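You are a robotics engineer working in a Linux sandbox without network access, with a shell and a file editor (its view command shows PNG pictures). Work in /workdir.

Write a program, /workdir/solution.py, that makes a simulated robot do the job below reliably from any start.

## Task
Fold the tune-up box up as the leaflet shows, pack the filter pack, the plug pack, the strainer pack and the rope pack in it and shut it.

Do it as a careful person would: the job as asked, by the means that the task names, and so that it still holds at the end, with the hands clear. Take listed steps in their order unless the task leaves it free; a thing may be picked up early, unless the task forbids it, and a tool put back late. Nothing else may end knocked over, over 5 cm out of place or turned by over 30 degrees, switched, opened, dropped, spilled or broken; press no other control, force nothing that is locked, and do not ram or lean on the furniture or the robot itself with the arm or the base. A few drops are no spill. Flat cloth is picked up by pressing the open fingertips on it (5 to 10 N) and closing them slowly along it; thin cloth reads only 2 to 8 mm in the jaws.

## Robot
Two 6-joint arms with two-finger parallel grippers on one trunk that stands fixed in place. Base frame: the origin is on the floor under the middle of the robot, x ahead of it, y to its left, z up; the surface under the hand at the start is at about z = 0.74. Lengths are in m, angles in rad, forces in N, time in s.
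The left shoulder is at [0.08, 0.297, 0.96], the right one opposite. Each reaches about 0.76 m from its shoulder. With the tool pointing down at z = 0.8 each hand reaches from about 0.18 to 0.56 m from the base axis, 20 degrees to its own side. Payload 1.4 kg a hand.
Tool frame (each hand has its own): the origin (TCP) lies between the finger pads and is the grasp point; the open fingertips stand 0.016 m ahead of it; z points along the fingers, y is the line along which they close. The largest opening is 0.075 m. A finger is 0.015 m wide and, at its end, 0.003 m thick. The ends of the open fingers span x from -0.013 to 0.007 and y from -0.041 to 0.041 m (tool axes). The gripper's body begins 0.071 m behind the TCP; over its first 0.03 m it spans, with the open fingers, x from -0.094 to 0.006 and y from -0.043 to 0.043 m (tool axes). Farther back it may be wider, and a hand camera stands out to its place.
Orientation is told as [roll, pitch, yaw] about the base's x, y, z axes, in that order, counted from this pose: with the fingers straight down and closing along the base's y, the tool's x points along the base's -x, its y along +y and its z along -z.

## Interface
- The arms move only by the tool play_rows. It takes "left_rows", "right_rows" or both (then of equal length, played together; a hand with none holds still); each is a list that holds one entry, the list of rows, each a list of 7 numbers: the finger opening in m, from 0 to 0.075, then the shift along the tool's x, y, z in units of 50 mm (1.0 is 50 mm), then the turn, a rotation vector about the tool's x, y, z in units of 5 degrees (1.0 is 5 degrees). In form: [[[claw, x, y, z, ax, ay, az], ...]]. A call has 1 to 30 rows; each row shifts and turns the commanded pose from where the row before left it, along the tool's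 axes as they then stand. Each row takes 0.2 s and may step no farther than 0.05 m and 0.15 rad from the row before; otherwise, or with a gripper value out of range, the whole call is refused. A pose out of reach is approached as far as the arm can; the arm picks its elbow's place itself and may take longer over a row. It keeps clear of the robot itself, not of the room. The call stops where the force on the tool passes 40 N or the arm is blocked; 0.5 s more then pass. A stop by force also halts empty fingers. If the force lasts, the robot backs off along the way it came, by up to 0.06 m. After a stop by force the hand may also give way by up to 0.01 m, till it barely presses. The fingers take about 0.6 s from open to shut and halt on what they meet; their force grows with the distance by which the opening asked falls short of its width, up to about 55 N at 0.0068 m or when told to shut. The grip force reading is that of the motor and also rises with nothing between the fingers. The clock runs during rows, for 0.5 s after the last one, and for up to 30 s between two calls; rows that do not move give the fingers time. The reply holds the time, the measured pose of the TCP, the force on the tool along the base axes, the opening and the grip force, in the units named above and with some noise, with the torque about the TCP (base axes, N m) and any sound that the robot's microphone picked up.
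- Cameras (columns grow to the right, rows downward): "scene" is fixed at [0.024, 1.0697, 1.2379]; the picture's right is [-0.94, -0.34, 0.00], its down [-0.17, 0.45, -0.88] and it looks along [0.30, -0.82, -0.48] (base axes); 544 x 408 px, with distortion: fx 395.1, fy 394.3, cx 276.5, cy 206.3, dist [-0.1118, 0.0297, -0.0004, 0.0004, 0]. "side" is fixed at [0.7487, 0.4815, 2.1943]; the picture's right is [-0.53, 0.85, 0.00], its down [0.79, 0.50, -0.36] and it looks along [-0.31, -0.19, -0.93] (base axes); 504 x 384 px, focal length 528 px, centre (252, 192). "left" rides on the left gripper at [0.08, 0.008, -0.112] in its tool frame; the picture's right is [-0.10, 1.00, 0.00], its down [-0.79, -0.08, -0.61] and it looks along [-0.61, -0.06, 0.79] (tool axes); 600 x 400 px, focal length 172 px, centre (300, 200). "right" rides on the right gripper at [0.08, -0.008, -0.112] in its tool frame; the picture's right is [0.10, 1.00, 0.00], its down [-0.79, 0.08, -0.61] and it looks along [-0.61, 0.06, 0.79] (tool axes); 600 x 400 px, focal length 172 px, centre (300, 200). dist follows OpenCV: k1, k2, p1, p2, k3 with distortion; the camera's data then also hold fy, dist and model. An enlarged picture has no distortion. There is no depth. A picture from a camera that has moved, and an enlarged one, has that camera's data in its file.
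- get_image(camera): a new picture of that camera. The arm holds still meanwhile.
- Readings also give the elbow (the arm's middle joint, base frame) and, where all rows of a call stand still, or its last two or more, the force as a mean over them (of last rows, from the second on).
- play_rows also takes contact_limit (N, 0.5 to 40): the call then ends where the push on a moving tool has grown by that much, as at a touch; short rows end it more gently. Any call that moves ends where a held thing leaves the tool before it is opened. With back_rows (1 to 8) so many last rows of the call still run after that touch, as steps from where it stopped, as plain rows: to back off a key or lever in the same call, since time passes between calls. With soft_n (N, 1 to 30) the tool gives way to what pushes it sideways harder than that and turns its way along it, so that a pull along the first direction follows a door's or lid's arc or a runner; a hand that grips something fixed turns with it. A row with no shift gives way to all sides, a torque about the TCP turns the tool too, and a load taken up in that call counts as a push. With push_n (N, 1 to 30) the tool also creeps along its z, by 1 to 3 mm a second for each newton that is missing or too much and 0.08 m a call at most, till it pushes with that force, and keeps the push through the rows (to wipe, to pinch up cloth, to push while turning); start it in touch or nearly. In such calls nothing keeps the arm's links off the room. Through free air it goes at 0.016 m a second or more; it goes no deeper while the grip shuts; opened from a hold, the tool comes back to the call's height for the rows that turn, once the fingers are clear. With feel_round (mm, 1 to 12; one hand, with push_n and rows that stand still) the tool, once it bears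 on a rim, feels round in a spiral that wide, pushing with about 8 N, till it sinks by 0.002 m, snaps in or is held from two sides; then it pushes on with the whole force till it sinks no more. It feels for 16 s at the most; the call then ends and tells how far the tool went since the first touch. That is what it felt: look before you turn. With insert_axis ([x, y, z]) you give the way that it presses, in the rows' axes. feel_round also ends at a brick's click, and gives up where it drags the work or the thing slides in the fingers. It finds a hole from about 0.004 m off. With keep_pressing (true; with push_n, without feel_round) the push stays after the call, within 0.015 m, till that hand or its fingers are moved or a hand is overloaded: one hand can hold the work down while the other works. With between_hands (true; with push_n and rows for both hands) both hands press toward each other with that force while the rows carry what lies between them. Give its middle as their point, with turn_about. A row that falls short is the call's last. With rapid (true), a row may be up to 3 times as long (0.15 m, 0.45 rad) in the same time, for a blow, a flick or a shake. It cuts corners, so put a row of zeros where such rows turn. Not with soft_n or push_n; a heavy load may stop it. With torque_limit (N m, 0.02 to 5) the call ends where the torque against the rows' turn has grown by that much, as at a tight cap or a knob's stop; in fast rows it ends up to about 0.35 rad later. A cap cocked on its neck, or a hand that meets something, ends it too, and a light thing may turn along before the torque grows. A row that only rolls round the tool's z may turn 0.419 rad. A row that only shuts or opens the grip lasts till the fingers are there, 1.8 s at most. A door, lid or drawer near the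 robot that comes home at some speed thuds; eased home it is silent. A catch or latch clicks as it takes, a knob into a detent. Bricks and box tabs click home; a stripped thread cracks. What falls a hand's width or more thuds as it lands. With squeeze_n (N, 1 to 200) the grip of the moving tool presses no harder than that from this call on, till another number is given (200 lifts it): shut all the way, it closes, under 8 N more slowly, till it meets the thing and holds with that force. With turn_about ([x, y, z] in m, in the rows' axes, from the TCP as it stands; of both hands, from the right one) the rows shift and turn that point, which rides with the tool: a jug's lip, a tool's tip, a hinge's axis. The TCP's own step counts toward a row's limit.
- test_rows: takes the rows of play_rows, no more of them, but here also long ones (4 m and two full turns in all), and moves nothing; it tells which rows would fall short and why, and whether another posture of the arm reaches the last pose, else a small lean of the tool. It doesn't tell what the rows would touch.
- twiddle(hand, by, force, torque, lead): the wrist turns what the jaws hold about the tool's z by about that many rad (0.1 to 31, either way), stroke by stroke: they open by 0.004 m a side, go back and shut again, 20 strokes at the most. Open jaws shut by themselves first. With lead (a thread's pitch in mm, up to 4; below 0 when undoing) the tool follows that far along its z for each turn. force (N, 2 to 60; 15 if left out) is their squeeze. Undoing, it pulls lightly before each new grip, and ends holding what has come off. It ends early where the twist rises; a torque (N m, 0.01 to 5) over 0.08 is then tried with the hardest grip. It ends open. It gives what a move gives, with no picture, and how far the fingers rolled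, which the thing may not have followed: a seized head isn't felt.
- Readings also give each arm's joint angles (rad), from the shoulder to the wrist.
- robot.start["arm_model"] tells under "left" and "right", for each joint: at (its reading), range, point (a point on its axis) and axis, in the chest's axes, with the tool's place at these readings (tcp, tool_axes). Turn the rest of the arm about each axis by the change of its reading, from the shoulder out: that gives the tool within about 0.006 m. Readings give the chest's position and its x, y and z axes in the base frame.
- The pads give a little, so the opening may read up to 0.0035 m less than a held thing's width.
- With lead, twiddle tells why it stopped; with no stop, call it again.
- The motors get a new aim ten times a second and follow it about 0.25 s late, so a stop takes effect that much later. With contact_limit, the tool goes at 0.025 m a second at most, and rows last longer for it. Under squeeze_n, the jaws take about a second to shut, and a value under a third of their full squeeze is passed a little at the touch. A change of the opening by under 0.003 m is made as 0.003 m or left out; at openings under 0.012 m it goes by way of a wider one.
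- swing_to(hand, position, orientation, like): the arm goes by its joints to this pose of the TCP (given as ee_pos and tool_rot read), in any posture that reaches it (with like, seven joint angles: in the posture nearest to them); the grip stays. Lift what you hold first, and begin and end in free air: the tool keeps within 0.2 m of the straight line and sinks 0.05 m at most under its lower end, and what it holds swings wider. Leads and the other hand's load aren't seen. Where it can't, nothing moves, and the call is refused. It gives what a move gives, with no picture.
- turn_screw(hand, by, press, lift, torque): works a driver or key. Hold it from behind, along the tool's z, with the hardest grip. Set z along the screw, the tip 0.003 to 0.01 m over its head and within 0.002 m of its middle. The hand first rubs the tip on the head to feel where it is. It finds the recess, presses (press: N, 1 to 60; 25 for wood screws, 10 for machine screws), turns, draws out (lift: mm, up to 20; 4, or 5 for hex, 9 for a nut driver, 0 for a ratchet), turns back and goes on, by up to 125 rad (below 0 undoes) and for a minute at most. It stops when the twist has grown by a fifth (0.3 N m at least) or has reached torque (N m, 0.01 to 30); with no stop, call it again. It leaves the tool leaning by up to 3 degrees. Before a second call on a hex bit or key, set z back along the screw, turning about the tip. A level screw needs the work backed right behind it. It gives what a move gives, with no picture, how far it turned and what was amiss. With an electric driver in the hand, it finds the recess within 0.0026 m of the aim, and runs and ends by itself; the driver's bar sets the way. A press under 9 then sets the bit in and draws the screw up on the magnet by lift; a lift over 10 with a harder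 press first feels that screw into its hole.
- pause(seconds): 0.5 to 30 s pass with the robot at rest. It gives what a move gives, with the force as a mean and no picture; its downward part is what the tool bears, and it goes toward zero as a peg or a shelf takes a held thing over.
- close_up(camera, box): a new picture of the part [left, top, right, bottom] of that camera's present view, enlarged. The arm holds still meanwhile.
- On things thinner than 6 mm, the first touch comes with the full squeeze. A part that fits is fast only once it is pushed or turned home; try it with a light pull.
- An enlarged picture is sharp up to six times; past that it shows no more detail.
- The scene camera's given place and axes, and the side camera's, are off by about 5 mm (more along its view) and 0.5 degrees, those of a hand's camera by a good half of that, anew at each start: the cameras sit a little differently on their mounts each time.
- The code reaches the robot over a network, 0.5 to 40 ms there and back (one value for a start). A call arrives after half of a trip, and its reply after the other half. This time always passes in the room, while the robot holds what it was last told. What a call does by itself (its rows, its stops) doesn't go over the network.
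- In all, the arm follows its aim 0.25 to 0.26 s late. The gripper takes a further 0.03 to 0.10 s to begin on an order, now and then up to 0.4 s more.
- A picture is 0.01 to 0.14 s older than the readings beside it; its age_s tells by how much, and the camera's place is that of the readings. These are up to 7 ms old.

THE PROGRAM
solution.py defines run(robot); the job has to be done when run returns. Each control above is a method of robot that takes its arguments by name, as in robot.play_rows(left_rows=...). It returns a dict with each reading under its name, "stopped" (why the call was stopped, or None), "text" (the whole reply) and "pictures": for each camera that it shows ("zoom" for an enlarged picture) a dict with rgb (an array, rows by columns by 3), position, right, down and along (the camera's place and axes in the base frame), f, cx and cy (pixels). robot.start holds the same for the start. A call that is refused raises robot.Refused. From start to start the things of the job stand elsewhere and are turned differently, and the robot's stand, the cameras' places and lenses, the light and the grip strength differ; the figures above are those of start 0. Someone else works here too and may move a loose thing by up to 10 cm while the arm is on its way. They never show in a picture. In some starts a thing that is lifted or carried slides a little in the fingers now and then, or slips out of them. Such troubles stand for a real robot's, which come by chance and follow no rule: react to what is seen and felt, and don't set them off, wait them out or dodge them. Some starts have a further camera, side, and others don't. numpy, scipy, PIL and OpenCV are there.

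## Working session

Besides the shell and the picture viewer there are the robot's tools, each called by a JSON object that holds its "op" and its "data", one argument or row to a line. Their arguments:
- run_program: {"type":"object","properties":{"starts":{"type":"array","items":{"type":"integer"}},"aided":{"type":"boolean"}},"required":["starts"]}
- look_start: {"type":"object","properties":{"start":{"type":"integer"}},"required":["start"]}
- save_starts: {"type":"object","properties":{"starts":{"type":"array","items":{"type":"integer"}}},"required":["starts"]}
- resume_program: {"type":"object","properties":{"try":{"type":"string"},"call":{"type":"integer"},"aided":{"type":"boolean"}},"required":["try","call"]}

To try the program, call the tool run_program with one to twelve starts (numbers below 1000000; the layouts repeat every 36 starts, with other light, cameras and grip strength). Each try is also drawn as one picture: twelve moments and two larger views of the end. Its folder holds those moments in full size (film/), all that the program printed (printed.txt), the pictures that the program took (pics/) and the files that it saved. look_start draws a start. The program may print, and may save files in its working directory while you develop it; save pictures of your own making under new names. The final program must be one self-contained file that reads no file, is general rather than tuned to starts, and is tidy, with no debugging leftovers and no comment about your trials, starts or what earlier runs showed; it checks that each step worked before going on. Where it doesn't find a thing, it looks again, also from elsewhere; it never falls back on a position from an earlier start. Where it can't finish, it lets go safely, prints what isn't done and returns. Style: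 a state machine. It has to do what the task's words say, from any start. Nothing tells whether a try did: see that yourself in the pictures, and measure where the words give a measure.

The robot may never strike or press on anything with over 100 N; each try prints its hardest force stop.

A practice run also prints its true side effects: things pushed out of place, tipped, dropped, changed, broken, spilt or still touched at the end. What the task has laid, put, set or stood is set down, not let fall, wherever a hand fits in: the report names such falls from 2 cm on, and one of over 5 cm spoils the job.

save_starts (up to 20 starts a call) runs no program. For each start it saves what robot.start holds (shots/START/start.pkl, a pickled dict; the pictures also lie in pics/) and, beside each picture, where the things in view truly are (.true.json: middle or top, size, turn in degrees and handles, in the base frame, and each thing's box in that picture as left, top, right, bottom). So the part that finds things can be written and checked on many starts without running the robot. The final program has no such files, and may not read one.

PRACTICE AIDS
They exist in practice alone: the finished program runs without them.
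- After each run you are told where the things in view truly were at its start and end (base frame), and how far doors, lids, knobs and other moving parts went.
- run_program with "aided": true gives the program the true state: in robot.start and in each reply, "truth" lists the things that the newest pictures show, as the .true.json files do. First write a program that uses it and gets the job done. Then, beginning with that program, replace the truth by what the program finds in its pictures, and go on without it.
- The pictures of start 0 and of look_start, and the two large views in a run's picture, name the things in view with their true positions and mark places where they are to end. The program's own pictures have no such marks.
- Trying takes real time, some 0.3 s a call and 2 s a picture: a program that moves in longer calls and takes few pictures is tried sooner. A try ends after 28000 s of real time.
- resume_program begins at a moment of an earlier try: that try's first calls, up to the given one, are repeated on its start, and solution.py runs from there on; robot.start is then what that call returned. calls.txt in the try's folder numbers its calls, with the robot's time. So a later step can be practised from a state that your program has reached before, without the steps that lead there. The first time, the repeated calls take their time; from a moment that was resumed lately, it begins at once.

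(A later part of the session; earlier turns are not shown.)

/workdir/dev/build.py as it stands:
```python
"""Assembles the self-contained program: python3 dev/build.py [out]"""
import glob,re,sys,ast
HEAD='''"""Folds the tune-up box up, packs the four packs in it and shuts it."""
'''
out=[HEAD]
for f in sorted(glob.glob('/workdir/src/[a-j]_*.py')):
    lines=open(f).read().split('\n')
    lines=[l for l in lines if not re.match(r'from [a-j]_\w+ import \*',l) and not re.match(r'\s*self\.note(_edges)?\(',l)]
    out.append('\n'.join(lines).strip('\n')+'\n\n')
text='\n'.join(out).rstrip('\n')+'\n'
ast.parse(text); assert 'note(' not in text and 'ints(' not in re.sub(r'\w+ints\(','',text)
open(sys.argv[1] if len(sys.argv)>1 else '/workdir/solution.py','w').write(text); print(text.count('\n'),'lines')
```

```bash
cd /workdir; cat src/h_shut.py; grep -h "press [0-9]" runs/1[0-4]*_start*/log.txt | awk '{print $3,$4,$0}' | sed 's/\[.*s press [0-9]*//' | sort -k2,2n -s | cut -c1-110 | head -120
```

```text
from g_fold import *


# ---------------------------------------------------------------- shutting the lid

RIDGE_TOP = (-83.5, 56.0)
LID_HALF_SHUT = 50.0
LID_TAKEN = 62.0
ABOVE_LID = 260.0
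TUCK = ((63, 85), (64, 102), (66, 113), (72, 113), (77, 110))       # lid and flap while the flap goes in
SHUT = {"back": 89, "lid": 92, "flap": 88, "near wing": 90, "far wing": 90, "near back ear": 90, "far back ear": 90}
FRONT_WALL = ["front", "ridge", "inner", "near front ear", "far front ear"]


class Closer(Folder):
    def lid_pose(self, way, lid, back=90.0):
        """Closed fingers on the lid: the farther it is shut, the nearer to its hinge."""
        R, u = way
        spot = spot_on("lid", u, np.interp(lid, (15, LID_HALF_SHUT), (135, 45)))
        return self.touching(R, {"back": back, "lid": lid}, "lid", spot)

    def back_pose(self, way, back=90.0):
        R, u = way
        return self.touching(R, {"back": back}, "back", spot_on("back", u, 36))

    def corner_pose(self, way, lid, flap):
        """The pose and opening with one fingertip on the lid and the other on its flap."""
        side, pitch = way
        frames = self.estimate.frames(changes={"back": 90, "lid": lid, "flap": flap})
        tips = [apply(frames[panel], spot_on("flap", 0, out)) for panel, out in (("lid", -24), ("flap", 28))]
        along = frames["floor"][:3, 0]
        R = aim(np.cross(tips[0] - tips[1], along), side * along) @ rot(Y, pitch)
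        return tip_pose(R, np.mean(tips, 0), TIP_POINT), np.linalg.norm(tips[0] - tips[1])

    def ridge_pose(self, way, inward=0.0):
        R = self.corner_pose(way, 90, 50)[0][:3, :3]
        return tip_pose(R, apply(self.estimate.box(), (0, *RIDGE_TOP) + inward * Y), TIP_POINT)

    def plan_shutting(self):
        """How the left hand pushes lid and back wall, and how the right one holds the front wall and the flap."""
        angles, yaw = self.estimate.angles(), heading(self.estimate.box()[:, 0])
        stages = [(angles["lid"], angles["back"]), (angles["lid"], 90), (30, 90), (LID_HALF_SHUT, 90)]
        blocks = [self.blocks({"lid": lid, "back": back}) for lid, back in stages]
        pushes, tucks = [], []
        for u, tilt, aside, camera in itertools.product((-30, 0), (30, 40), (-30, 0, 30), range(0, 360, 30)):
            way = leaning(tilt, yaw + 90 + aside, camera), u
            if posture("left", self.back_pose(way))[1] > 5:
                poses = [self.lid_pose(way, *stage) for stage in stages] + [self.back_pose(way)]
                ease = self.ease("left", poses, 0, ["back", "lid", "flap"], blocks + blocks[-1:])
                pushes.append((ease, 0.05 * abs(u) + 0.03 * abs(aside), coarse_balls("left", poses[-2], 0), way))
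        stages = ((LID_TAKEN, 55), TUCK[2], TUCK[-1], (91, -15))
        blocks = [self.blocks({"back": 90, "lid": lid, "flap": max(flap, 90 * (lid > 90))}) for lid, flap in stages]
        for way in itertools.product((-1, 1), (-20, -10, 0, 10, 20)):
            poses = [self.corner_pose(way, *stage)[0] for stage in stages] + [self.ridge_pose(way)]
            ease = self.ease("right", poses, 40, ["flap", "lid", *FRONT_WALL], blocks + blocks[-1:])
            if min(self.joint_room("right", T) for T in self.way_to_corner(way)[0]) > 8:
                tucks.append((ease, 0.15 * abs(way[1]), coarse_balls("right", poses[0], 55), way))
        rooms = [(min(a[0], b[0], ball_gap(a[2], b[2]) - ARMS_APART), a, b) for a in pushes for b in tucks]
        return self.best([(room - a[1] - b[1], (a[3], b[3])) for room, a, b in rooms if room >= 0], "shut the lid")

    def hold_ridge(self, tuck):
        """Presses on the narrow top of the front wall, and feels for it to either side if the fingertips slide past."""
        self.travel("right", shift(0, 0, 35) @ self.ridge_pose(tuck), grip=0)
        for inward in (0, -5, 5, -10):
            self.look("right")
            with contextlib.suppress(Trouble):
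                return self.bear_down("right", self.ridge_pose(tuck, inward), 10)
            self.rise("right", 45)
            self.disturbed()
        raise Trouble("the fingers missed the front wall")

    def lower_lid(self, push, tuck):
        """The right hand holds the front wall while the left one raises the back wall and brings the wings in."""
        self.park("left")
        self.hold_ridge(tuck)
        self.note("holding", "right")
        angles = self.estimate.angles()
        self.travel("left", self.lid_pose(push, angles["lid"], angles["back"] - 9) @ shift(0, 0, -30), grip=0)
        self.look("left")
        angles = self.estimate.angles()
        first = min(angles["lid"], LID_HALF_SHUT)
        self.disturbed("back", "lid", "flap")
        self.go("left", *[self.lid_pose(push, angles["lid"], back) for back in np.linspace(angles["back"] - 9, 90, 7)],
                *[self.lid_pose(push, lid) for lid in np.linspace(first, LID_HALF_SHUT, 8)], speed=70, settle=1)
        self.note("swept", "left")
        self.assume({"back": 90, "lid": LID_HALF_SHUT})

    def way_to_corner(self, tuck):
        """The right hand's poses from the front wall up round the flap, then along with the lid's corner; its opening."""
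        T, gap = self.corner_pose(tuck, LID_TAKEN, np.clip(self.estimate.angles()["flap"] - 10, 50, 80))
        corners = [apply(self.estimate.frames(changes={"back": 90, "lid": lid})["lid"], PANELS["flap"][1])
                   for lid in np.linspace(LID_HALF_SHUT - 14, LID_TAKEN, 5)]
        arc = [shift(corner - corners[-1]) @ T for corner in corners]
        aside = shift(-60 * self.estimate.box()[:3, 1]) @ self.ridge_pose(tuck)
        return [shift(0, 0, 20) @ aside, shift(0, 0, 100) @ aside, shift(0, 0, 15) @ arc[0]], arc, gap

    def take_corner(self, push, tuck):
        """The right hand takes the lid over at its flap, and the left one moves behind the back wall."""
        rise, arc, gap = self.way_to_corner(tuck)
        self.go("right", shift(0, 0, 12) @ self.where("right"), *rise, grip=[0, 0, gap, gap], speed=90, squeeze_n=200)
        self.rebase("right")
        self.go("right", *arc, speed=50, settle=1)
        self.note("taken", "left", "right")
        away = shift(0, 0, -22)
        self.go("left", self.where("left") @ away, self.back_pose(push, 70) @ away @ away, self.back_pose(push, 70),
                self.back_pose(push), speed=60, settle=1)
        self.note("backed", "left", "right")

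    def tuck_flap(self, push, tuck):
        """Both hands make up for what the soft joints give way to the flap's spring."""
        extra = {hand: np.zeros(3) for hand in HANDS}
        for lid, flap in TUCK:
            T, gap = self.corner_pose(tuck, lid, flap)
            goals = {"left": self.back_pose(push), "right": T}
            for _ in range(3):
                self.move({h: [shift(extra[h]) @ goals[h]] for h in HANDS}, grips={"right": gap}, speed=30, turn=20, settle=1)
                short = {h: apply(goals[h], TIP_POINT) - apply(self.where(h), TIP_POINT) for h in HANDS}
                self.note(f"tuck {lid} {flap} x={extra['left'][1]:.0f},{extra['right'][1]:.0f},{extra['right'][2]:.0f}", "left", "right")
                if max(map(np.linalg.norm, short.values())) < 2.0:
                    break
                extra = {h: np.clip(extra[h] + 0.9 * short[h], -20, 20) for h in HANDS}

    def press_home(self, push, tuck):
        """The flap is let go while the lid is kept down, so that its edge stays behind the front wall."""
        for lid, flap in ((80, 80), (82, 50), (84, 20), (88, 0), (92, -15)):
            T, gap = self.corner_pose(tuck, lid, flap)
            self.move({"left": [self.back_pose(push)], "right": [T]}, grips={"right": gap}, speed=30, turn=20, settle=1)
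            self.note(f"press {lid}", "left", "right")
            if self.hands.force("right")[2] > 20:
                raise Trouble("the flap has landed on something")
        self.hands.pause(5)
        self.note("home", "right")

    def leave_lid(self, push):
        """The right hand rises higher than the lid could spring after it, since it would else draw the box along."""
        self.lift_off("right", TABLE_Z + ABOVE_LID - self.where("right")[2, 3])
        self.go("left", self.back_pose(push, 70), self.back_pose(push, 70) @ shift(0, 0, -60), speed=80)

    def shut(self, push, tuck):
        self.lower_lid(push, tuck)
        self.take_corner(push, tuck)
        try:
            self.tuck_flap(push, tuck)
            self.press_home(push, tuck)
        finally:
            self.leave_lid(push)
        self.assume(SHUT)
press 78  {T=92} <moved 0,-5,-1> | l -1,94,34 F=0,-1,-1 g=0.0/39N | r -2,-69,73 F=-1,0,-1 g=44.8/0N
press 78  {T=92} <moved -1,-6,0> | l 0,94,37 F=0,0,1 g=0.0/41N | r -1,-70,75 F=1,-1,-1 g=44.5/0N
press 78  {T=92} <moved 0,-4,0> | l 0,94,37 F=0,0,1 g=0.0/40N | r -1,-68,75 F=1,1,0 g=44.1/0N
press 78  {T=92} <moved 0,-5,-1> | l 1,94,37 F=0,-1,2 g=0.0/40N | r 0,-68,76 F=-1,0,0 g=44.1/0N
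press 78  {L=80 T=92} <moved 1,-2,1> | l 0,95,36 F=0,0,1 g=0.0/38N | r 2,-64,78 F=0,0,2 g=44.5/0N
press 78  {L=80 T=92} <moved 1,-4,-1> | l -1,94,36 F=2,-1,0 g=0.0/40N | r 2,-65,77 F=1,0,1 g=44.8/0N
press 78  {L=80 T=92} <moved -1,-3,1> | l 1,93,37 F=0,-1,0 g=0.0/42N | r 2,-65,79 F=2,1,1 g=45.2/1N
press 78  {L=80 T=92} <moved 0,-4,-1> | l 0,94,37 F=0,0,0 g=0.0/34N | r 2,-63,78 F=-1,0,2 g=44.2/0N
press 78  {L=81 T=92} <moved 1,-4,1> | l 0,93,37 F=0,-1,0 g=0.0/39N | r 0,-68,76 F=1,0,0 g=44.0/0N
press 78  {T=92} <moved 2,-7,-1> | l 0,94,37 F=1,-1,0 g=0.0/46N | r -1,-71,74 F=0,0,-1 g=44.6/0N
press 78  {L=81 T=92} <moved 2,-4,1> | l 0,94,37 F=1,-1,0 g=0.0/40N | r 1,-67,76 F=1,0,0 g=44.8/0N
press 78  {L=79 T=92} <moved 0,-3,1> | l 0,93,37 F=0,0,0 g=0.0/43N | r 2,-62,78 F=-1,0,2 g=44.6/0N
press 78  {L=80 T=92} <moved -1,-5,-1> | l 1,94,36 F=0,0,1 g=0.0/42N | r 2,-65,77 F=0,0,0 g=44.8/0N
press 78  {L=80 T=92} <moved 0,-4,0> | l 0,94,36 F=1,-1,0 g=0.0/40N | r 1,-65,79 F=-2,0,0 g=44.7/1N
press 78  {T=92} <moved 0,-5,0> | l 2,93,38 F=0,-1,0 g=0.0/40N | r -1,-69,75 F=-1,0,0 g=44.2/0N
press 78  {T=92} <moved 0,-6,-1> | l -1,92,37 F=-1,-1,1 g=0.0/41N | r 0,-69,76 F=0,0,0 g=44.8/0N
press 78  {L=79 T=92} <moved -1,-2,1> | l 0,95,36 F=1,0,0 g=0.0/38N | r 3,-64,79 F=1,0,0 g=44.3/0N
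press 78  {L=80 T=92} <moved 0,-3,0> | l 1,94,37 F=1,0,1 g=0.0/43N | r 3,-65,79 F=-1,0,1 g=44.3/1N
press 78  {T=92} <moved -2,-5,-1> | l 1,93,37 F=-1,0,0 g=0.0/45N | r 0,-67,76 F=0,0,-1 g=44.5/0N
press 78  {L=81 T=92} <moved 1,-3,0> | l 0,93,37 F=0,0,1 g=0.0/41N | r 2,-66,75 F=2,1,1 g=44.8/0N
press 78  {L=80 T=92} <moved 0,-4,1> | l -1,93,37 F=2,0,-1 g=0.0/40N | r 1,-66,78 F=-1,1,0 g=44.9/0N
press 78  {L=80 T=92} <moved 1,-4,1> | l -1,94,36 F=0,-1,-1 g=0.0/41N | r 2,-65,79 F=-1,0,0 g=44.5/0N
press 78  {L=81 T=92} <moved 1,-5,-1> | l 1,94,38 F=3,-1,-2 g=0.0/38N | r 2,-66,78 F=3,0,0 g=44.6/0N
press 78  {L=80 T=92} <moved 0,-4,0> | l 1,94,38 F=0,-1,0 g=0.0/37N | r 0,-65,78 F=-1,0,1 g=44.2/1N
press 78  {L=80 T=92} | l 0,95,36 F=1,0,0 g=0.0/39N | r 3,-65,78 F=3,1,1 g=45.1/0N
press 78  {L=80 T=92} <moved -1,-5,0> | l 1,94,37 F=1,0,1 g=0.0/39N | r 0,-66,77 F=-3,-1,2 g=45.0/0N
press 78  {L=79 T=92} <moved 0,-4,0> | l 1,94,36 F=0,0,0 g=0.0/40N | r 3,-66,79 F=2,0,1 g=44.4/0N
press 78  {L=78 T=90} | l 0,95,36 F=0,0,0 g=0.0/38N | r 2,-64,79 F=-2,0,0 g=44.8/1N
press 78  {T=90} | l 0,96,36 F=0,-1,-1 g=0.0/43N | r 2,-64,79 F=3,2,-1 g=44.0/0N
press 78  {B=87 L=79 T=63} | l -1,95,35 F=2,0,0 g=0.0/43N | r 2,-69,77 F=-1,-1,1 g=44.0/0N
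press 78  {L=78 T=90} | l -2,93,35 F=1,-1,0 g=0.0/42N | r 2,-65,78 F=1,0,1 g=44.8/1N
press 78  {F=89 L=79 T=92} <moved 0,-4,1> | l 0,93,38 F=1,0,0 g=0.0/40N | r 2,-65,80 F=-4,-1,1 g=44.6/1N
press 80  | l -1,94,34 F=1,-1,-1 g=0.0/40N | r -1,-75,79 F=-1,0,0 g=51.8/0N
press 80  | l 0,94,37 F=0,0,0 g=0.0/41N | r -1,-74,80 F=-3,-3,2 g=51.5/0N
press 80  | l 0,94,37 F=0,0,1 g=0.0/39N | r -1,-74,81 F=-3,-1,1 g=51.0/0N
press 80  | l 1,94,37 F=0,0,1 g=0.0/40N | r 2,-72,80 F=-3,-1,2 g=51.0/0N
press 80  {L=82} | l 0,95,36 F=0,-1,0 g=0.0/38N | r 2,-72,80 F=-4,-2,2 g=51.5/0N
press 80  {L=82} | l -1,94,36 F=2,0,0 g=0.0/41N | r 3,-72,81 F=0,0,1 g=51.8/0N
press 80  {L=82} | l 1,93,37 F=1,0,0 g=0.0/42N | r 2,-71,81 F=0,0,2 g=51.2/0N
press 80  {L=82} | l 0,94,37 F=0,-1,1 g=0.0/34N | r 2,-70,80 F=-2,-1,1 g=51.4/0N
press 80  | l 0,93,37 F=0,-1,0 g=0.0/39N | r 1,-74,81 F=-2,0,1 g=51.8/0N
press 80  | l 0,94,37 F=1,-1,0 g=0.0/46N | r -1,-76,79 F=-3,0,0 g=51.8/0N
press 80  | l 0,94,37 F=0,1,1 g=0.0/40N | r 2,-73,80 F=-2,0,1 g=51.8/0N
press 80  {L=82} | l 0,93,37 F=0,-1,1 g=0.0/43N | r 2,-69,80 F=0,-1,2 g=51.7/0N
press 80  {L=83} | l 1,94,36 F=0,0,2 g=0.0/43N | r 2,-72,80 F=0,1,1 g=51.8/0N
press 80  {L=82} | l 0,94,36 F=1,-1,-1 g=0.0/41N | r 1,-72,80 F=-2,-1,1 g=51.7/0N
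press 80  | l 2,94,38 F=-1,-1,1 g=0.0/40N | r 0,-74,80 F=-1,-1,2 g=51.1/0N
press 80  | l -1,92,37 F=0,0,1 g=0.0/42N | r 1,-73,81 F=-2,-1,0 g=51.8/0N
press 80  {L=81} | l 0,95,36 F=0,0,-2 g=0.0/38N | r 2,-71,82 F=-3,0,1 g=51.5/1N
press 80  {L=82} | l 1,94,37 F=0,-1,1 g=0.0/43N | r 4,-71,81 F=0,1,1 g=51.1/0N
press 80  | l 1,93,37 F=0,0,2 g=0.0/44N | r 1,-72,80 F=-2,-2,2 g=51.5/0N
press 80  | l 0,93,37 F=0,0,0 g=0.0/41N | r 3,-71,79 F=-1,0,1 g=51.8/0N
press 80  {L=82} | l -1,93,37 F=2,0,-1 g=0.0/41N | r 2,-72,81 F=-1,0,1 g=51.8/0N
press 80  {L=82} | l -1,94,36 F=1,0,0 g=0.0/40N | r 2,-71,80 F=-1,-1,0 g=51.5/0N
press 80  | l 0,94,37 F=0,-1,0 g=0.0/38N | r 3,-71,83 F=-2,-1,1 g=51.6/0N
press 80  {L=82} | l 1,94,38 F=0,0,2 g=0.0/36N | r 1,-72,81 F=-2,0,2 g=51.2/0N
press 80  {L=82} | l 0,95,36 F=1,0,0 g=0.0/38N | r 3,-71,80 F=-2,-1,1 g=51.4/1N
press 80  {L=83} | l 1,94,37 F=-1,0,1 g=0.0/39N | r 0,-72,79 F=-2,-1,0 g=52.0/0N
press 80  {L=81} | l 1,94,36 F=1,0,1 g=0.0/40N | r 3,-72,82 F=-1,0,1 g=51.4/0N
press 80  | l 0,95,36 F=0,-1,0 g=0.0/39N | r 1,-69,84 F=-3,-4,10 g=51.8/0N
press 80  <moved 0,-2,0> | l 0,96,36 F=0,0,0 g=0.0/42N | r 0,-70,84 F=-1,-1,8 g=51.2/0N
press 80  {T=60} | l -1,95,35 F=2,0,0 g=0.0/42N | r 2,-75,80 F=-2,-1,0 g=51.2/0N
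press 80  | l -2,93,35 F=1,-1,-1 g=0.0/42N | r 1,-70,85 F=-2,-2,9 g=51.6/0N
press 80  {L=81} | l 0,93,37 F=0,0,1 g=0.0/40N | r 3,-71,83 F=-3,-1,1 g=51.5/0N
press 80  {T=92} <moved 1,-4,0> | l 0,94,36 F=1,-1,-1 g=0.0/36N | r 1,-66,71 F=1,1,-1 g=41.6/0N
press 80  {T=92} <moved 0,-2,1> | l 0,94,36 F=1,-1,0 g=0.0/38N | r 1,-64,70 F=-1,0,0 g=41.8/1N
press 80  {L=82 T=65} | l 0,94,37 F=1,0,0 g=0.0/40N | r 0,-70,69 F=-2,-4,9 g=43.5/0N
press 80  {B=90 T=20} <moved 1,-8,0> | l 0,90,36 F=2,-1,-1 g=0.0/40N | r 2,-63,75 F=-1,2,1 g=42.0/0N
press 80  {B=89 T=-0} <moved 0,-3,0> | l 0,94,37 F=2,-1,-1 g=0.0/40N | r 1,-61,74 F=-2,1,1 g=41.8/0N
press 80  {B=89 T=-3} <moved 0,-2,-1> | l 1,95,36 F=0,0,0 g=0.0/40N | r 0,-60,73 F=0,2,2 g=42.0/0N
press 80  {T=92} | l 0,94,36 F=0,0,0 g=0.0/40N | r 1,-65,72 F=-1,0,2 g=41.7/0N
press 80  {T=92} <moved 0,-2,0> | l 1,95,37 F=1,0,0 g=0.0/41N | r 0,-64,73 F=0,-1,1 g=41.8/0N
press 80  {T=92} <moved 0,-2,0> | l 0,95,36 F=0,0,1 g=0.0/40N | r 2,-63,71 F=-1,1,0 g=41.6/0N
press 80  {T=92} | l -1,95,35 F=1,0,0 g=0.0/39N | r 2,-66,70 F=0,0,-1 g=41.8/0N
press 80  {T=92} | l 1,96,35 F=1,0,0 g=0.0/42N | r 1,-65,73 F=0,0,0 g=41.7/0N
press 80  {T=92} <moved 0,-2,1> | l -1,94,36 F=-1,0,0 g=0.0/38N | r 2,-65,70 F=0,0,-1 g=41.6/1N
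press 82  <moved 0,-2,-1> | l 0,94,36 F=1,0,0 g=0.0/36N | r 1,-71,70 F=-1,-1,1 g=48.5/0N
press 82  | l 0,94,37 F=1,-1,0 g=0.0/39N | r 1,-69,69 F=-2,0,1 g=49.0/1N
press 82  {T=59} | l 0,94,37 F=0,0,0 g=0.0/40N | r 1,-72,68 F=-3,-1,1 g=48.5/1N
press 82  <moved 3,-13,-1> | l 0,90,36 F=2,0,0 g=0.0/40N | r 3,-70,72 F=0,1,1 g=48.8/0N
press 82  {T=-5} <moved 2,-12,-1> | l 0,94,37 F=1,-2,-1 g=0.0/40N | r 2,-68,70 F=1,0,2 g=48.5/0N
press 82  {T=-6} <moved 0,-11,0> | l 1,95,36 F=0,-1,0 g=0.0/40N | r 0,-68,70 F=0,0,1 g=48.8/0N
press 82  {L=84} <moved 0,-4,0> | l 0,94,36 F=0,-1,0 g=0.0/40N | r 3,-70,70 F=-2,0,2 g=48.7/0N
press 82  | l 0,95,37 F=0,-1,1 g=0.0/40N | r 1,-69,72 F=-3,-1,2 g=49.0/0N
press 82  | l 0,95,36 F=0,0,1 g=0.0/39N | r 2,-69,69 F=-2,0,1 g=48.6/0N
press 82  | l -1,95,35 F=1,0,1 g=0.0/38N | r 2,-70,70 F=-2,0,1 g=49.0/0N
press 82  | l 1,96,35 F=0,0,1 g=0.0/41N | r 2,-70,72 F=0,-1,1 g=48.8/1N
press 82  | l -1,94,36 F=0,0,1 g=0.0/38N | r 3,-69,71 F=-1,0,2 g=48.6/0N
press 84  {B=87 L=86} | l 0,94,36 F=1,0,0 g=0.0/37N | r 2,-74,71 F=-1,-1,0 g=51.5/0N
press 84  {B=87 L=86} | l 0,94,36 F=0,0,1 g=0.0/38N | r 2,-74,68 F=-1,-1,1 g=52.0/0N
press 84  | l 0,94,37 F=1,0,0 g=0.0/40N | r 2,-74,70 F=-2,0,1 g=51.5/0N
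press 84  {L=86 T=27} <moved 0,-2,1> | l 0,90,36 F=1,-1,-1 g=0.0/40N | r 2,-78,71 F=-1,-1,0 g=51.7/0N
press 84  {L=88 T=-3} | l 0,94,37 F=2,-1,-1 g=0.0/40N | r 1,-74,69 F=-1,0,0 g=51.5/0N
press 84  {L=88 T=-3} <moved 1,-2,-1> | l 1,95,35 F=0,-1,0 g=0.0/40N | r 1,-75,69 F=-1,0,0 g=51.7/0N
press 84  {L=86} | l 0,94,36 F=0,0,1 g=0.0/40N | r 3,-76,69 F=-2,-1,0 g=51.8/0N
press 84  {B=87 L=86} | l 0,95,37 F=1,0,0 g=0.0/40N | r 1,-74,72 F=2,1,1 g=52.0/1N
press 84  {B=87 L=86} | l 0,95,36 F=-1,0,0 g=0.0/39N | r 2,-73,70 F=-1,-2,0 g=51.7/0N
press 84  {B=87 L=86} | l -1,95,35 F=1,0,-1 g=0.0/38N | r 3,-73,70 F=-2,-1,2 g=51.8/0N
press 84  {L=86} | l 1,96,35 F=0,0,1 g=0.0/42N | r 2,-74,71 F=0,1,1 g=51.9/1N
press 84  {L=86} | l -1,94,36 F=0,0,0 g=0.0/39N | r 3,-73,70 F=0,0,0 g=51.7/0N
press 86  {B=87 L=89 T=90} | l -1,94,34 F=1,-1,0 g=0.0/39N | r -1,-77,69 F=-1,-1,2 g=51.8/0N
press 86  {B=87 L=88 T=90} | l 0,94,37 F=-2,0,0 g=0.0/42N | r -1,-77,69 F=-1,-1,1 g=51.5/0N
press 86  {B=87 L=89 T=90} | l 0,94,37 F=0,0,0 g=0.0/39N | r -1,-76,69 F=-3,-2,2 g=51.0/0N
press 86  {B=87 L=88 T=90} | l 1,94,37 F=0,0,0 g=0.0/40N | r 1,-74,69 F=-1,-1,1 g=51.0/0N
press 86  {B=87 L=88 T=90} | l 0,95,36 F=-1,0,0 g=0.0/38N | r 1,-74,69 F=-2,-1,0 g=51.5/0N
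press 86  {B=87 L=88 T=91} | l -1,94,36 F=1,0,0 g=0.0/40N | r 2,-75,70 F=-2,-1,0 g=51.8/0N
press 86  {B=87 L=88 T=91} | l 1,93,37 F=-1,0,0 g=0.0/42N | r 2,-74,70 F=-2,-1,2 g=51.2/1N
press 86  {B=87 L=89 T=90} | l 0,94,37 F=-1,0,0 g=0.0/34N | r 1,-74,68 F=-1,-1,1 g=51.2/1N
press 86  {B=87 L=88 T=91} | l 0,93,37 F=0,-1,0 g=0.0/40N | r 1,-77,69 F=-2,-2,0 g=51.8/0N
press 86  {L=88 T=90} | l 0,94,37 F=1,-2,-1 g=0.0/46N | r -1,-78,68 F=-3,-1,2 g=51.5/0N
press 86  {B=87 L=88 T=90} | l 0,94,37 F=0,-1,0 g=0.0/40N | r 1,-75,68 F=-1,-1,1 g=51.8/0N
press 86  {B=87 L=88 T=90} | l 0,93,37 F=0,0,0 g=0.0/43N | r 1,-72,67 F=-1,-1,1 g=51.7/0N
press 86  {B=87 L=88 T=90} | l 1,94,36 F=0,0,2 g=0.0/43N | r 2,-76,69 F=-1,0,0 g=51.8/0N
press 86  {L=88 T=90} | l 0,94,36 F=1,0,-1 g=0.0/41N | r 0,-75,69 F=-3,-2,2 g=51.7/0N
press 86  {B=87 L=87} | l 2,94,38 F=0,-1,1 g=0.0/40N | r 0,-77,69 F=1,0,2 g=51.1/0N
press 86  {B=87 L=88 T=91} | l -1,92,37 F=1,0,1 g=0.0/42N | r 1,-76,69 F=-2,-2,1 g=51.8/0N
press 86  {B=87 L=88 T=91} | l 0,95,36 F=0,0,0 g=0.0/38N | r 2,-74,70 F=-2,-1,1 g=51.5/0N
press 86  {B=87 L=88 T=90} | l 1,94,37 F=0,0,1 g=0.0/44N | r 3,-74,69 F=-2,-1,1 g=51.1/1N
press 86  {L=88 T=90} | l 0,94,37 F=1,0,1 g=0.0/45N | r 1,-74,69 F=-2,-1,2 g=51.5/0N
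press 86  {B=87 L=89 T=90} | l 0,93,37 F=0,0,1 g=0.0/41N | r 3,-74,68 F=-2,-1,2 g=51.7/0N
```

```bash
cd /workdir; cat src/j_job.py
```

```text
from i_pack import *


# ---------------------------------------------------------------- the job

WORKPLACE = [(400, 50, 0)]
EARS = ("near back ear", "far back ear", "near front ear", "far front ear")
LID_FOLDS = (("far wing", 82, WORKPLACE), ("flap", 44, WORKPLACE), ("near wing", 82, [(360, 0, 0), (460, -25, 20)]))
ROCKING_PLACE = (380, 10, 0)
PACKING_PLACE = (390, -25, 0)
MOST_TROUBLES = 25


class Job(Packer):
    """The state machine. Each state checks its own result, does one thing toward it, and names the next state."""

    def __init__(self, robot):
        super().__init__(robot)
        self.state = "survey"
        self.tries = {}
        self.learnt = set()

    def attempt(self, what, most):
        self.tries[what] = self.tries.get(what, 0) + 1
        if self.tries[what] > most:
            raise GiveUp(f"can't {what}")

    def angle(self, crease):
        angles = self.estimate.angles()
        return angles[crease] + angles["inner"] * (crease == "ridge")

    def fold(self, crease, liked, hands=HANDS):
        self.attempt("fold the " + crease, 18)
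        straddle = self.settle(lambda: self.plan_straddle(crease, hands), liked)
        self.bend(straddle)
        if self.angle(crease) < straddle.angle + 2:
            raise Trouble(f"the {crease} did not bend")

    def learn_hands(self):
        for hand in HANDS:
            if hand not in self.learnt and self.learn_fingertips(hand):
                self.learnt.add(hand)

    def find_lost_packs(self):
        """Looks at the loose packs again, and searches for those whose places aren't known."""
        self.spot_packs("scene", [name for name in PACK_SIZES if name in self.things])
        lost = [name for name in PACK_SIZES if self.pose_of(name) is None and not (self.held and self.held[1] == name)]
        for name in lost:
            self.attempt(f"find the {name} pack", 5)
        self.find_packs(lost)

    def survey(self):
        self.attempt("find the things", 3)
        self.find_box()
        self.find_leaflet()
        self.spot_packs("scene", PACK_SIZES, 30.0)
        for hand in HANDS:
            self.learn_arm(hand)
        self.learn_hands()
        self.find_table_edges()
        self.find_lost_packs()
        return "make_room"

    def make_room(self):
        """Moves the packs out of the way of the folding."""
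        names = [name for name in PACK_SIZES if name in self.things and self.is_in_the_way(name, self.pose_of(name))]
        names.sort(key=lambda name: self.pose_of(name)[1, 3])
        if self.held:
            self.set_down(self.parking_places)
        elif not self.take_any(names, self.parking_places) and not self.fetch_any(names, 4):
            return "raise_sides"
        return "make_room"

    def take_any(self, names, goals_for):
        for name in names:
            with contextlib.suppress(NoRoom):
                way = self.plan_taking(name, goals_for(name))
                self.attempt(f"carry the {name} pack", 10)
                self.take(name, *way)
                return True
        return False

    def fetch_any(self, names, most):
        for name in names:
            with contextlib.suppress(NoRoom):
                if self.tries.get(f"fetch the {name} pack", 0) < most:
                    way = self.plan_fetching(name)
                    self.attempt(f"fetch the {name} pack", most)
                    self.fetch(name, *way)
                    return True
        return False

    def raise_sides(self):
        """The side that has come farthest for its tries goes first. If neither will, the flat blank is drawn nearer."""
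        flat = [side for side in SIDES[::-1] if self.angle(side) < 77]
        if not flat:
            self.learn_hands()
            return "turn_ears"
        if any(self.angle(side) > 60 for side in SIDES):
            self.fold(flat[0], WORKPLACE if flat[0] == "far side" else [(400, 50, 20), (400, 50, -20)])
            return "raise_sides"
        flat.sort(key=lambda side: 6 * self.tries.get("fold the " + side, 0) - self.angle(side))
        for side in flat if self.caution < 8 else ():
            with contextlib.suppress(NoRoom):
                self.fold(side, WORKPLACE)
                return "raise_sides"
        self.attempt("draw the blank nearer", 8)
        self.pull_in()
        return "raise_sides"

    def turn_ears(self):
        self.firm = {ear for ear in EARS if self.angle(ear) >= 68}
        self.assume({ear: min(self.angle(ear), 86) for ear in self.firm}, 1.0)
        ear = next((ear for ear in EARS if ear not in self.firm), None)
        if ear is None:
            return "roll_front_wall"
        self.attempt(f"turn the {ear} in", 4)
        if "back" in ear:
            self.turn_back_ear(ear, *self.settle(lambda: self.plan_back_ear(ear), WORKPLACE))
        else:
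            self.turn_front_ear(ear, *self.settle(lambda: self.plan_front_ear(ear), WORKPLACE))
        return "turn_ears"

    def roll_front_wall(self):
        """The inner wall is first creased a little, so that a fingertip gets under it."""
        if "front" in self.firm:
            return "raise_back_wall"
        if self.angle("ridge") < 14 and self.angle("front") < FLAT:
            self.fold("ridge", WORKPLACE, ("left",))
        else:
            hold = self.settle(self.plan_front, [ROCKING_PLACE])
            self.attempt("lock the front wall", 5)
            self.straighten_sides()
            self.roll_front(hold)
        return "roll_front_wall"

    def raise_back_wall(self):
        """The tray is tipped up over the back crease, and rests there propped on the lid."""
        if self.tilt() > 20:
            return "fold_lid_edges"
        try:
            way = self.settle(lambda: self.plan_rock((93, 38), (22, 27)), [ROCKING_PLACE])
        except NoRoom:
            way = self.settle(lambda: self.plan_rock((88, 36), (27, 33)), [ROCKING_PLACE])
        self.attempt("raise the back wall", 6)
        self.rock(*way)
        return "raise_back_wall"

    def fold_lid_edges(self):
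        """With the tray tipped up, the lid lies on the table, where its wings and flap can be folded."""
        for crease, least, liked in LID_FOLDS:
            if self.angle(crease) < least:
                if self.estimate.lying_on != "back":
                    return "raise_back_wall"
                self.fold(crease, liked)
                return "fold_lid_edges"
        return "set_tray_down"

    def set_tray_down(self):
        if self.estimate.lying_on == "floor":
            self.settle(self.plan_packing, [PACKING_PLACE])
            return "pack"
        way = self.settle(lambda: self.plan_rock((0,), (27, 35)), [ROCKING_PLACE])
        self.attempt("set the tray down", 4)
        self.rock(*way)
        return "set_tray_down"

    def pack(self):
        """A pack that can't go to its seat in one grasp is first put, or slid, to a handier place."""
        names = [name for name in PACK_SIZES if not self.is_seated(name)]
        if not names:
            return "shut_lid"
        if self.held:
            self.set_down(self.seats, self.handy_places)
            return "pack"
        for name in names:
            if self.take_any([name], self.seats):
                return "pack"
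            if not self.is_handy(name) and (self.take_any([name], self.handy_places) or self.fetch_any([name], 10)):
                return "pack"
        if all(self.is_seated(name, -5) for name in names):
            return "shut_lid"
        self.attempt("move the box for packing", 2)
        self.settle(lambda: self.plan_taking(names[0], self.seats(names[0])), [PACKING_PLACE])
        return "pack"

    def shut_lid(self):
        ways = self.settle(self.plan_shutting, [PACKING_PLACE])
        self.attempt("shut the lid", 4)
        self.shut(*ways)
        return "check_lid"

    def check_lid(self):
        for hand in HANDS[::-1]:
            self.park(hand)
        self.hands.pause(15)
        self.disturbed("back", "lid")
        self.refind_box([self.overview(130), *map(self.view, HANDS)])
        return "done" if self.angle("back") > 80 and self.angle("back") + self.angle("lid") > 175 else "shut_lid"

    def let_go(self):
        """Frees the hands, except from a pack that is still held, and takes them up and away."""
        if not self.holds_pack():
            self.held = None
        for hand in sorted(HANDS, key=lambda hand: hand == self.holder):
            if self.where(hand)[2, 3] < TABLE_Z + 130:
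                with contextlib.suppress(Trouble):
                    self.lift_off(hand, 70, gap=None if self.carries(hand) else min(OPEN, self.hands.gap(hand) + 22))
        for hand in HANDS:
            if not self.carries(hand):
                self.park(hand)

    def recover(self):
        """Lets go, and finds the box and the packs anew. Creases that were moved stay in doubt until the next close look."""
        with contextlib.suppress(Trouble):
            self.let_go()
        if self.state != "survey":
            moved = set(self.unsure)
            self.disturbed()
            self.refind_box([self.overview(130), *map(self.view, HANDS)])
            self.disturbed(*moved, drift=1.0)
            self.find_lost_packs()

    def give_up(self, reason):
        with contextlib.suppress(Trouble):
            self.let_go()
            if self.held:
                self.set_down()
                self.let_go()
        print(f"Not done: stopped at '{self.state.replace('_', ' ')}' ({reason}).")

    def run(self):
        troubled = False
        while self.state != "done":
            try:
                if troubled:
                    self.attempt("get over the troubles", MOST_TROUBLES)
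                    self.recover()
                    troubled = False
                self.state = self.step()
                self.caution = 0.0
            except Trouble as trouble:
                print(f"{self.state}: {trouble}")
                troubled, self.caution = True, (self.caution + 4) % 12
            except GiveUp as reason:
                self.give_up(reason)
                return
        print("The box is folded, packed and shut.")

    def step(self):
        return getattr(self, self.state)()


def run(robot):
    Job(robot).run()
```

```bash
cd /workdir; python3 dev/build.py; head -c 600 solution.py; grep -c "self.note" solution.py; cp solution.py dev/solution_141.py
```

```text
2656 lines
"""Folds the tune-up box up, packs the four packs in it and shuts it."""

import contextlib
import itertools
import math
import re

import cv2
import numpy as np
from scipy import ndimage, optimize
from scipy.spatial import distance
from scipy.spatial.transform import Rotation

# Lengths are in mm and angles in degrees everywhere; the robot's units appear only in Robot calls.

X, Y, Z = np.eye(3)
TOOL_DOWN = np.diag([-1.0, 1.0, -1.0])
HANDS = ("left", "right")
TIP = 16.0                      # the fingertips lie this far ahead of the TCP
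OPEN = 75.0


class Trouble(Exception):
    """A step di0
```

{"op": "run_program", "data": {
  "starts": [216,217,218,219,220,221,222,223,224,225]
}}

```text
start 216: the program ran to its end; ended at 1532 s after 975 calls; force stops 1, the hardest at 40 N; side effects: none; picture: runs/141_start216/film.png
truly, at the start (base frame, m): tune-up box middle [0.415, 0.329, 0.741], turned 22.0 degrees; filter pack middle [0.283, -0.048, 0.753], turned -109.0 degrees; tune-up box inside top [0.414, 0.331, 0.743], turned 22.0 degrees; plug pack middle [0.28, 0.083, 0.752], turned 173.0 degrees; strainer pack middle [0.492, 0.034, 0.754], turned -161.0 degrees; rope pack middle [0.626, -0.037, 0.752], turned -42.0 degrees; tune-up box left side middle [0.301, 0.283, 0.741], turned to 0.0 degrees (shut 90.0, open 0.0); tune-up box left front ear middle [0.343, 0.179, 0.741], turned to -0.0 degrees (shut 90.0, open 0.0); tune-up box left back ear middle [0.259, 0.387, 0.741], turned to 0.0 degrees (shut 90.0, open 0.0); tune-up box front wall middle [0.458, 0.224, 0.741], turned to -0.0 degrees (shut 90.0, open 0.0); tune-up box back wall middle [0.373, 0.434, 0.741], turned to -0.0 degrees (shut 90.0, open 0.0); tune-up box wall top middle [0.469, 0.197, 0.741], turned to -0.0 degrees (shut 90.0, open 0.0); tune-up box inner wall middle [0.48, 0.169, 0.741], turned to -0.0 degrees (shut 90.0, open 0.0); tune-up box left lid wing middle [0.226, 0.495, 0.741], turned to 0.0 degrees (shut 90.0, open 0.0); tune-up box right side middle [0.529, 0.376, 0.741], turned to 0.0 degrees (shut 90.0, open 0.0); tune-up box lid middle [0.332, 0.534, 0.741], turned to 0.0 degrees (shut 90.0, open 0.0)
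truly, at the end (base frame, m): tune-up box middle [0.374, -0.02, 0.741], turned 2.0 degrees; filter pack middle [0.4, -0.049, 0.756], turned -178.0 degrees; tune-up box inside top [0.374, -0.018, 0.743], turned 2.0 degrees; plug pack middle [0.319, -0.036, 0.755], turned 92.0 degrees; strainer pack middle [0.332, 0.037, 0.757], turned -178.0 degrees; rope pack middle [0.413, 0.018, 0.755], turned 2.0 degrees; tune-up box left front ear middle [0.31, -0.106, 0.768], turned to 89.6 degrees (shut 90.0, open 0.0); tune-up box wall top middle [0.378, -0.103, 0.795], turned to 83.6 degrees (shut 90.0, open 0.0); tune-up box front wall middle [0.378, -0.107, 0.768], turned to 89.5 degrees (shut 90.0, open 0.0); tune-up box inner wall middle [0.377, -0.099, 0.769], turned to 95.6 degrees (shut 90.0, open 0.0); tune-up box lid flap middle [0.377, -0.095, 0.775], turned to 88.1 degrees (shut 90.0, open 0.0); tune-up box left back ear middle [0.304, 0.061, 0.768], turned to 89.5 degrees (shut 90.0, open 0.0); tune-up box back wall middle [0.371, 0.068, 0.768], turned to 87.5 degrees (shut 90.0, open 0.0); tune-up box right front ear middle [0.445, -0.101, 0.768], turned to 89.6 degrees (shut 90.0, open 0.0); tune-up box left side middle [0.278, -0.023, 0.768], turned to 90.0 degrees (shut 90.0, open 0.0); tune-up box left lid wing middle [0.283, -0.02, 0.775], turned to 90.7 degrees (shut 90.0, open 0.0)
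truly, parts that move: tune-up box left side turns from 90 (shut) to 0 (open) degrees: 0 at the start, 0 to 136 on the way, 90 at the end; tune-up box left front ear turns from 90 (shut) to 0 (open) degrees: -0 at the start, -2.1 to 139.8 on the way, 89.6 at the end; tune-up box left back ear turns from 90 (shut) to 0 (open) degrees: 0 at the start, -2.2 to 142.5 on the way, 89.5 at the end; tune-up box front wall turns from 90 (shut) to 0 (open) degrees: -0 at the start, -0.1 to 91 on the way, 89.5 at the end; tune-up box back wall turns from 90 (shut) to 0 (open) degrees: -0 at the start, -0.1 to 90.5 on the way, 87.5 at the end; tune-up box wall top turns from 90 (shut) to 0 (open) degrees: -0 at the start, -0 to 83.8 on the way, 83.6 at the end; tune-up box inner wall turns from 90 (shut) to 0 (open) degrees: -0 at the start, -0.1 to 122.7 on the way, 95.6 at the end; tune-up box left lid wing turns from 90 (shut) to 0 (open) degrees: 0 at the start, 0 to 153.6 on the way, 90.7 at the end
raise_sides: the arm was stopped: stopped in row 3 (left hand): the force on the tool passed its limit at 40 N (the readings are from after the stop); the commanded pose is now the measured one
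The box is folded, packed and shut.

start 217: the program ran to its end; ended at 1565 s after 947 calls; force stops 0; side effects: none; picture: runs/141_start217/film.png
truly, at the start (base frame, m): tune-up box middle [0.517, 0.214, 0.741], turned 13.0 degrees; filter pack middle [0.341, -0.065, 0.753], turned -76.0 degrees; tune-up box inside top [0.516, 0.216, 0.743], turned 13.0 degrees; plug pack middle [0.622, -0.106, 0.752], turned -93.0 degrees; strainer pack middle [0.319, 0.145, 0.754], turned -40.0 degrees; rope pack middle [0.526, -0.139, 0.752], turned 126.0 degrees; tune-up box left side middle [0.397, 0.186, 0.741], turned to 0.0 degrees (shut 90.0, open 0.0); tune-up box left back ear middle [0.371, 0.296, 0.741], turned to 0.0 degrees (shut 90.0, open 0.0); tune-up box left front ear middle [0.423, 0.077, 0.741], turned to -0.0 degrees (shut 90.0, open 0.0); tune-up box left lid wing middle [0.356, 0.407, 0.741], turned to 0.0 degrees (shut 90.0, open 0.0); tune-up box back wall middle [0.491, 0.324, 0.741], turned to -0.0 degrees (shut 90.0, open 0.0); tune-up box front wall middle [0.543, 0.104, 0.741], turned to -0.0 degrees (shut 90.0, open 0.0); tune-up box lid middle [0.466, 0.43, 0.741], turned to 0.0 degrees (shut 90.0, open 0.0); tune-up box wall top middle [0.549, 0.075, 0.741], turned to -0.0 degrees (shut 90.0, open 0.0); tune-up box inner wall middle [0.556, 0.046, 0.741], turned to -0.0 degrees (shut 90.0, open 0.0); tune-up box right side middle [0.637, 0.242, 0.741], turned to 0.0 degrees (shut 90.0, open 0.0)
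truly, at the end (base frame, m): tune-up box middle [0.365, -0.023, 0.741], turned 2.0 degrees; filter pack middle [0.391, -0.051, 0.756], turned -178.0 degrees; tune-up box inside top [0.365, -0.021, 0.743], turned 2.0 degrees; plug pack middle [0.307, -0.042, 0.755], turned -88.0 degrees; strainer pack middle [0.338, 0.031, 0.757], turned -178.0 degrees; rope pack middle [0.411, 0.013, 0.755], turned 92.0 degrees; tune-up box left front ear middle [0.301, -0.108, 0.768], turned to 89.6 degrees (shut 90.0, open 0.0); tune-up box wall top middle [0.368, -0.106, 0.795], turned to 82.1 degrees (shut 90.0, open 0.0); tune-up box front wall middle [0.368, -0.11, 0.768], turned to 89.5 degrees (shut 90.0, open 0.0); tune-up box inner wall middle [0.368, -0.102, 0.769], turned to 97.1 degrees (shut 90.0, open 0.0); tune-up box lid flap middle [0.368, -0.098, 0.766], turned to 85.4 degrees (shut 90.0, open 0.0); tune-up box left back ear middle [0.295, 0.058, 0.768], turned to 89.5 degrees (shut 90.0, open 0.0); tune-up box right front ear middle [0.435, -0.104, 0.768], turned to 89.6 degrees (shut 90.0, open 0.0); tune-up box back wall middle [0.362, 0.065, 0.768], turned to 87.7 degrees (shut 90.0, open 0.0); tune-up box left side middle [0.269, -0.026, 0.768], turned to 90.4 degrees (shut 90.0, open 0.0); tune-up box left lid wing middle [0.273, -0.022, 0.771], turned to 90.8 degrees (shut 90.0, open 0.0)
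truly, parts that move: tune-up box left side turns from 90 (shut) to 0 (open) degrees: 0 at the start, 0 to 135.4 on the way, 90.4 at the end; tune-up box left back ear turns from 90 (shut) to 0 (open) degrees: 0 at the start, -1.4 to 142.1 on the way, 89.5 at the end; tune-up box left front ear turns from 90 (shut) to 0 (open) degrees: -0 at the start, -1.4 to 144.5 on the way, 89.6 at the end; tune-up box left lid wing turns from 90 (shut) to 0 (open) degrees: 0 at the start, 0 to 153.3 on the way, 90.8 at the end; tune-up box back wall turns from 90 (shut) to 0 (open) degrees: -0 at the start, -0.2 to 90.5 on the way, 87.7 at the end; tune-up box front wall turns from 90 (shut) to 0 (open) degrees: -0 at the start, -0.1 to 91.4 on the way, 89.5 at the end; tune-up box lid turns from 90 (shut) to 0 (open) degrees: 0 at the start, -1 to 94.4 on the way, 94.4 at the end; tune-up box wall top turns from 90 (shut) to 0 (open) degrees: -0 at the start, -0 to 82.3 on the way, 82.1 at the end
pack: the arm was stopped on its way: stopped in row 6 (right hand): the held thing left the tool; the commanded pose is now the measured one
The box is folded, packed and shut.

start 218: the program ran to its end; ended at 1565 s after 950 calls; force stops 0; side effects: none; picture: runs/141_start218/film.png
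truly, at the start (base frame, m): tune-up box middle [0.485, 0.116, 0.741], turned 5.0 degrees; filter pack middle [0.423, -0.396, 0.753], turned 60.0 degrees; tune-up box inside top [0.485, 0.117, 0.743], turned 5.0 degrees; plug pack middle [0.42, -0.161, 0.752], turned 97.0 degrees; strainer pack middle [0.507, -0.188, 0.754], turned -98.0 degrees; rope pack middle [0.612, -0.254, 0.752], turned -96.0 degrees; tune-up box left side middle [0.362, 0.105, 0.741], turned to 0.0 degrees (shut 90.0, open 0.0); tune-up box left front ear middle [0.371, -0.007, 0.741], turned to -0.0 degrees (shut 90.0, open 0.0); tune-up box left back ear middle [0.353, 0.217, 0.741], turned to 0.0 degrees (shut 90.0, open 0.0); tune-up box front wall middle [0.494, 0.003, 0.741], turned to -0.0 degrees (shut 90.0, open 0.0); tune-up box inner wall middle [0.499, -0.056, 0.741], turned to -0.0 degrees (shut 90.0, open 0.0); tune-up box wall top middle [0.497, -0.027, 0.741], turned to -0.0 degrees (shut 90.0, open 0.0); tune-up box back wall middle [0.475, 0.228, 0.741], turned to -0.0 degrees (shut 90.0, open 0.0); tune-up box left lid wing middle [0.354, 0.33, 0.741], turned to 0.0 degrees (shut 90.0, open 0.0); tune-up box lid middle [0.466, 0.336, 0.741], turned to 0.0 degrees (shut 90.0, open 0.0); tune-up box right side middle [0.607, 0.126, 0.741], turned to 0.0 degrees (shut 90.0, open 0.0)
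truly, at the end (base frame, m): tune-up box middle [0.392, -0.021, 0.741], turned 1.0 degrees; filter pack middle [0.416, -0.05, 0.756], turned 1.0 degrees; tune-up box inside top [0.392, -0.019, 0.743], turned 1.0 degrees; plug pack middle [0.334, -0.037, 0.755], turned -89.0 degrees; strainer pack middle [0.35, 0.032, 0.757], turned -179.0 degrees; rope pack middle [0.43, 0.017, 0.755], turned -180.0 degrees; tune-up box left front ear middle [0.326, -0.105, 0.768], turned to 89.6 degrees (shut 90.0, open 0.0); tune-up box wall top middle [0.393, -0.104, 0.795], turned to 81.7 degrees (shut 90.0, open 0.0); tune-up box front wall middle [0.393, -0.108, 0.768], turned to 89.5 degrees (shut 90.0, open 0.0); tune-up box inner wall middle [0.393, -0.101, 0.769], turned to 97.5 degrees (shut 90.0, open 0.0); tune-up box lid flap middle [0.393, -0.096, 0.768], turned to 86.0 degrees (shut 90.0, open 0.0); tune-up box left back ear middle [0.323, 0.061, 0.768], turned to 89.5 degrees (shut 90.0, open 0.0); tune-up box right front ear middle [0.461, -0.103, 0.768], turned to 89.6 degrees (shut 90.0, open 0.0); tune-up box back wall middle [0.39, 0.067, 0.768], turned to 87.7 degrees (shut 90.0, open 0.0); tune-up box left side middle [0.296, -0.023, 0.768], turned to 90.8 degrees (shut 90.0, open 0.0); tune-up box left lid wing middle [0.301, -0.018, 0.772], turned to 93.4 degrees (shut 90.0, open 0.0)
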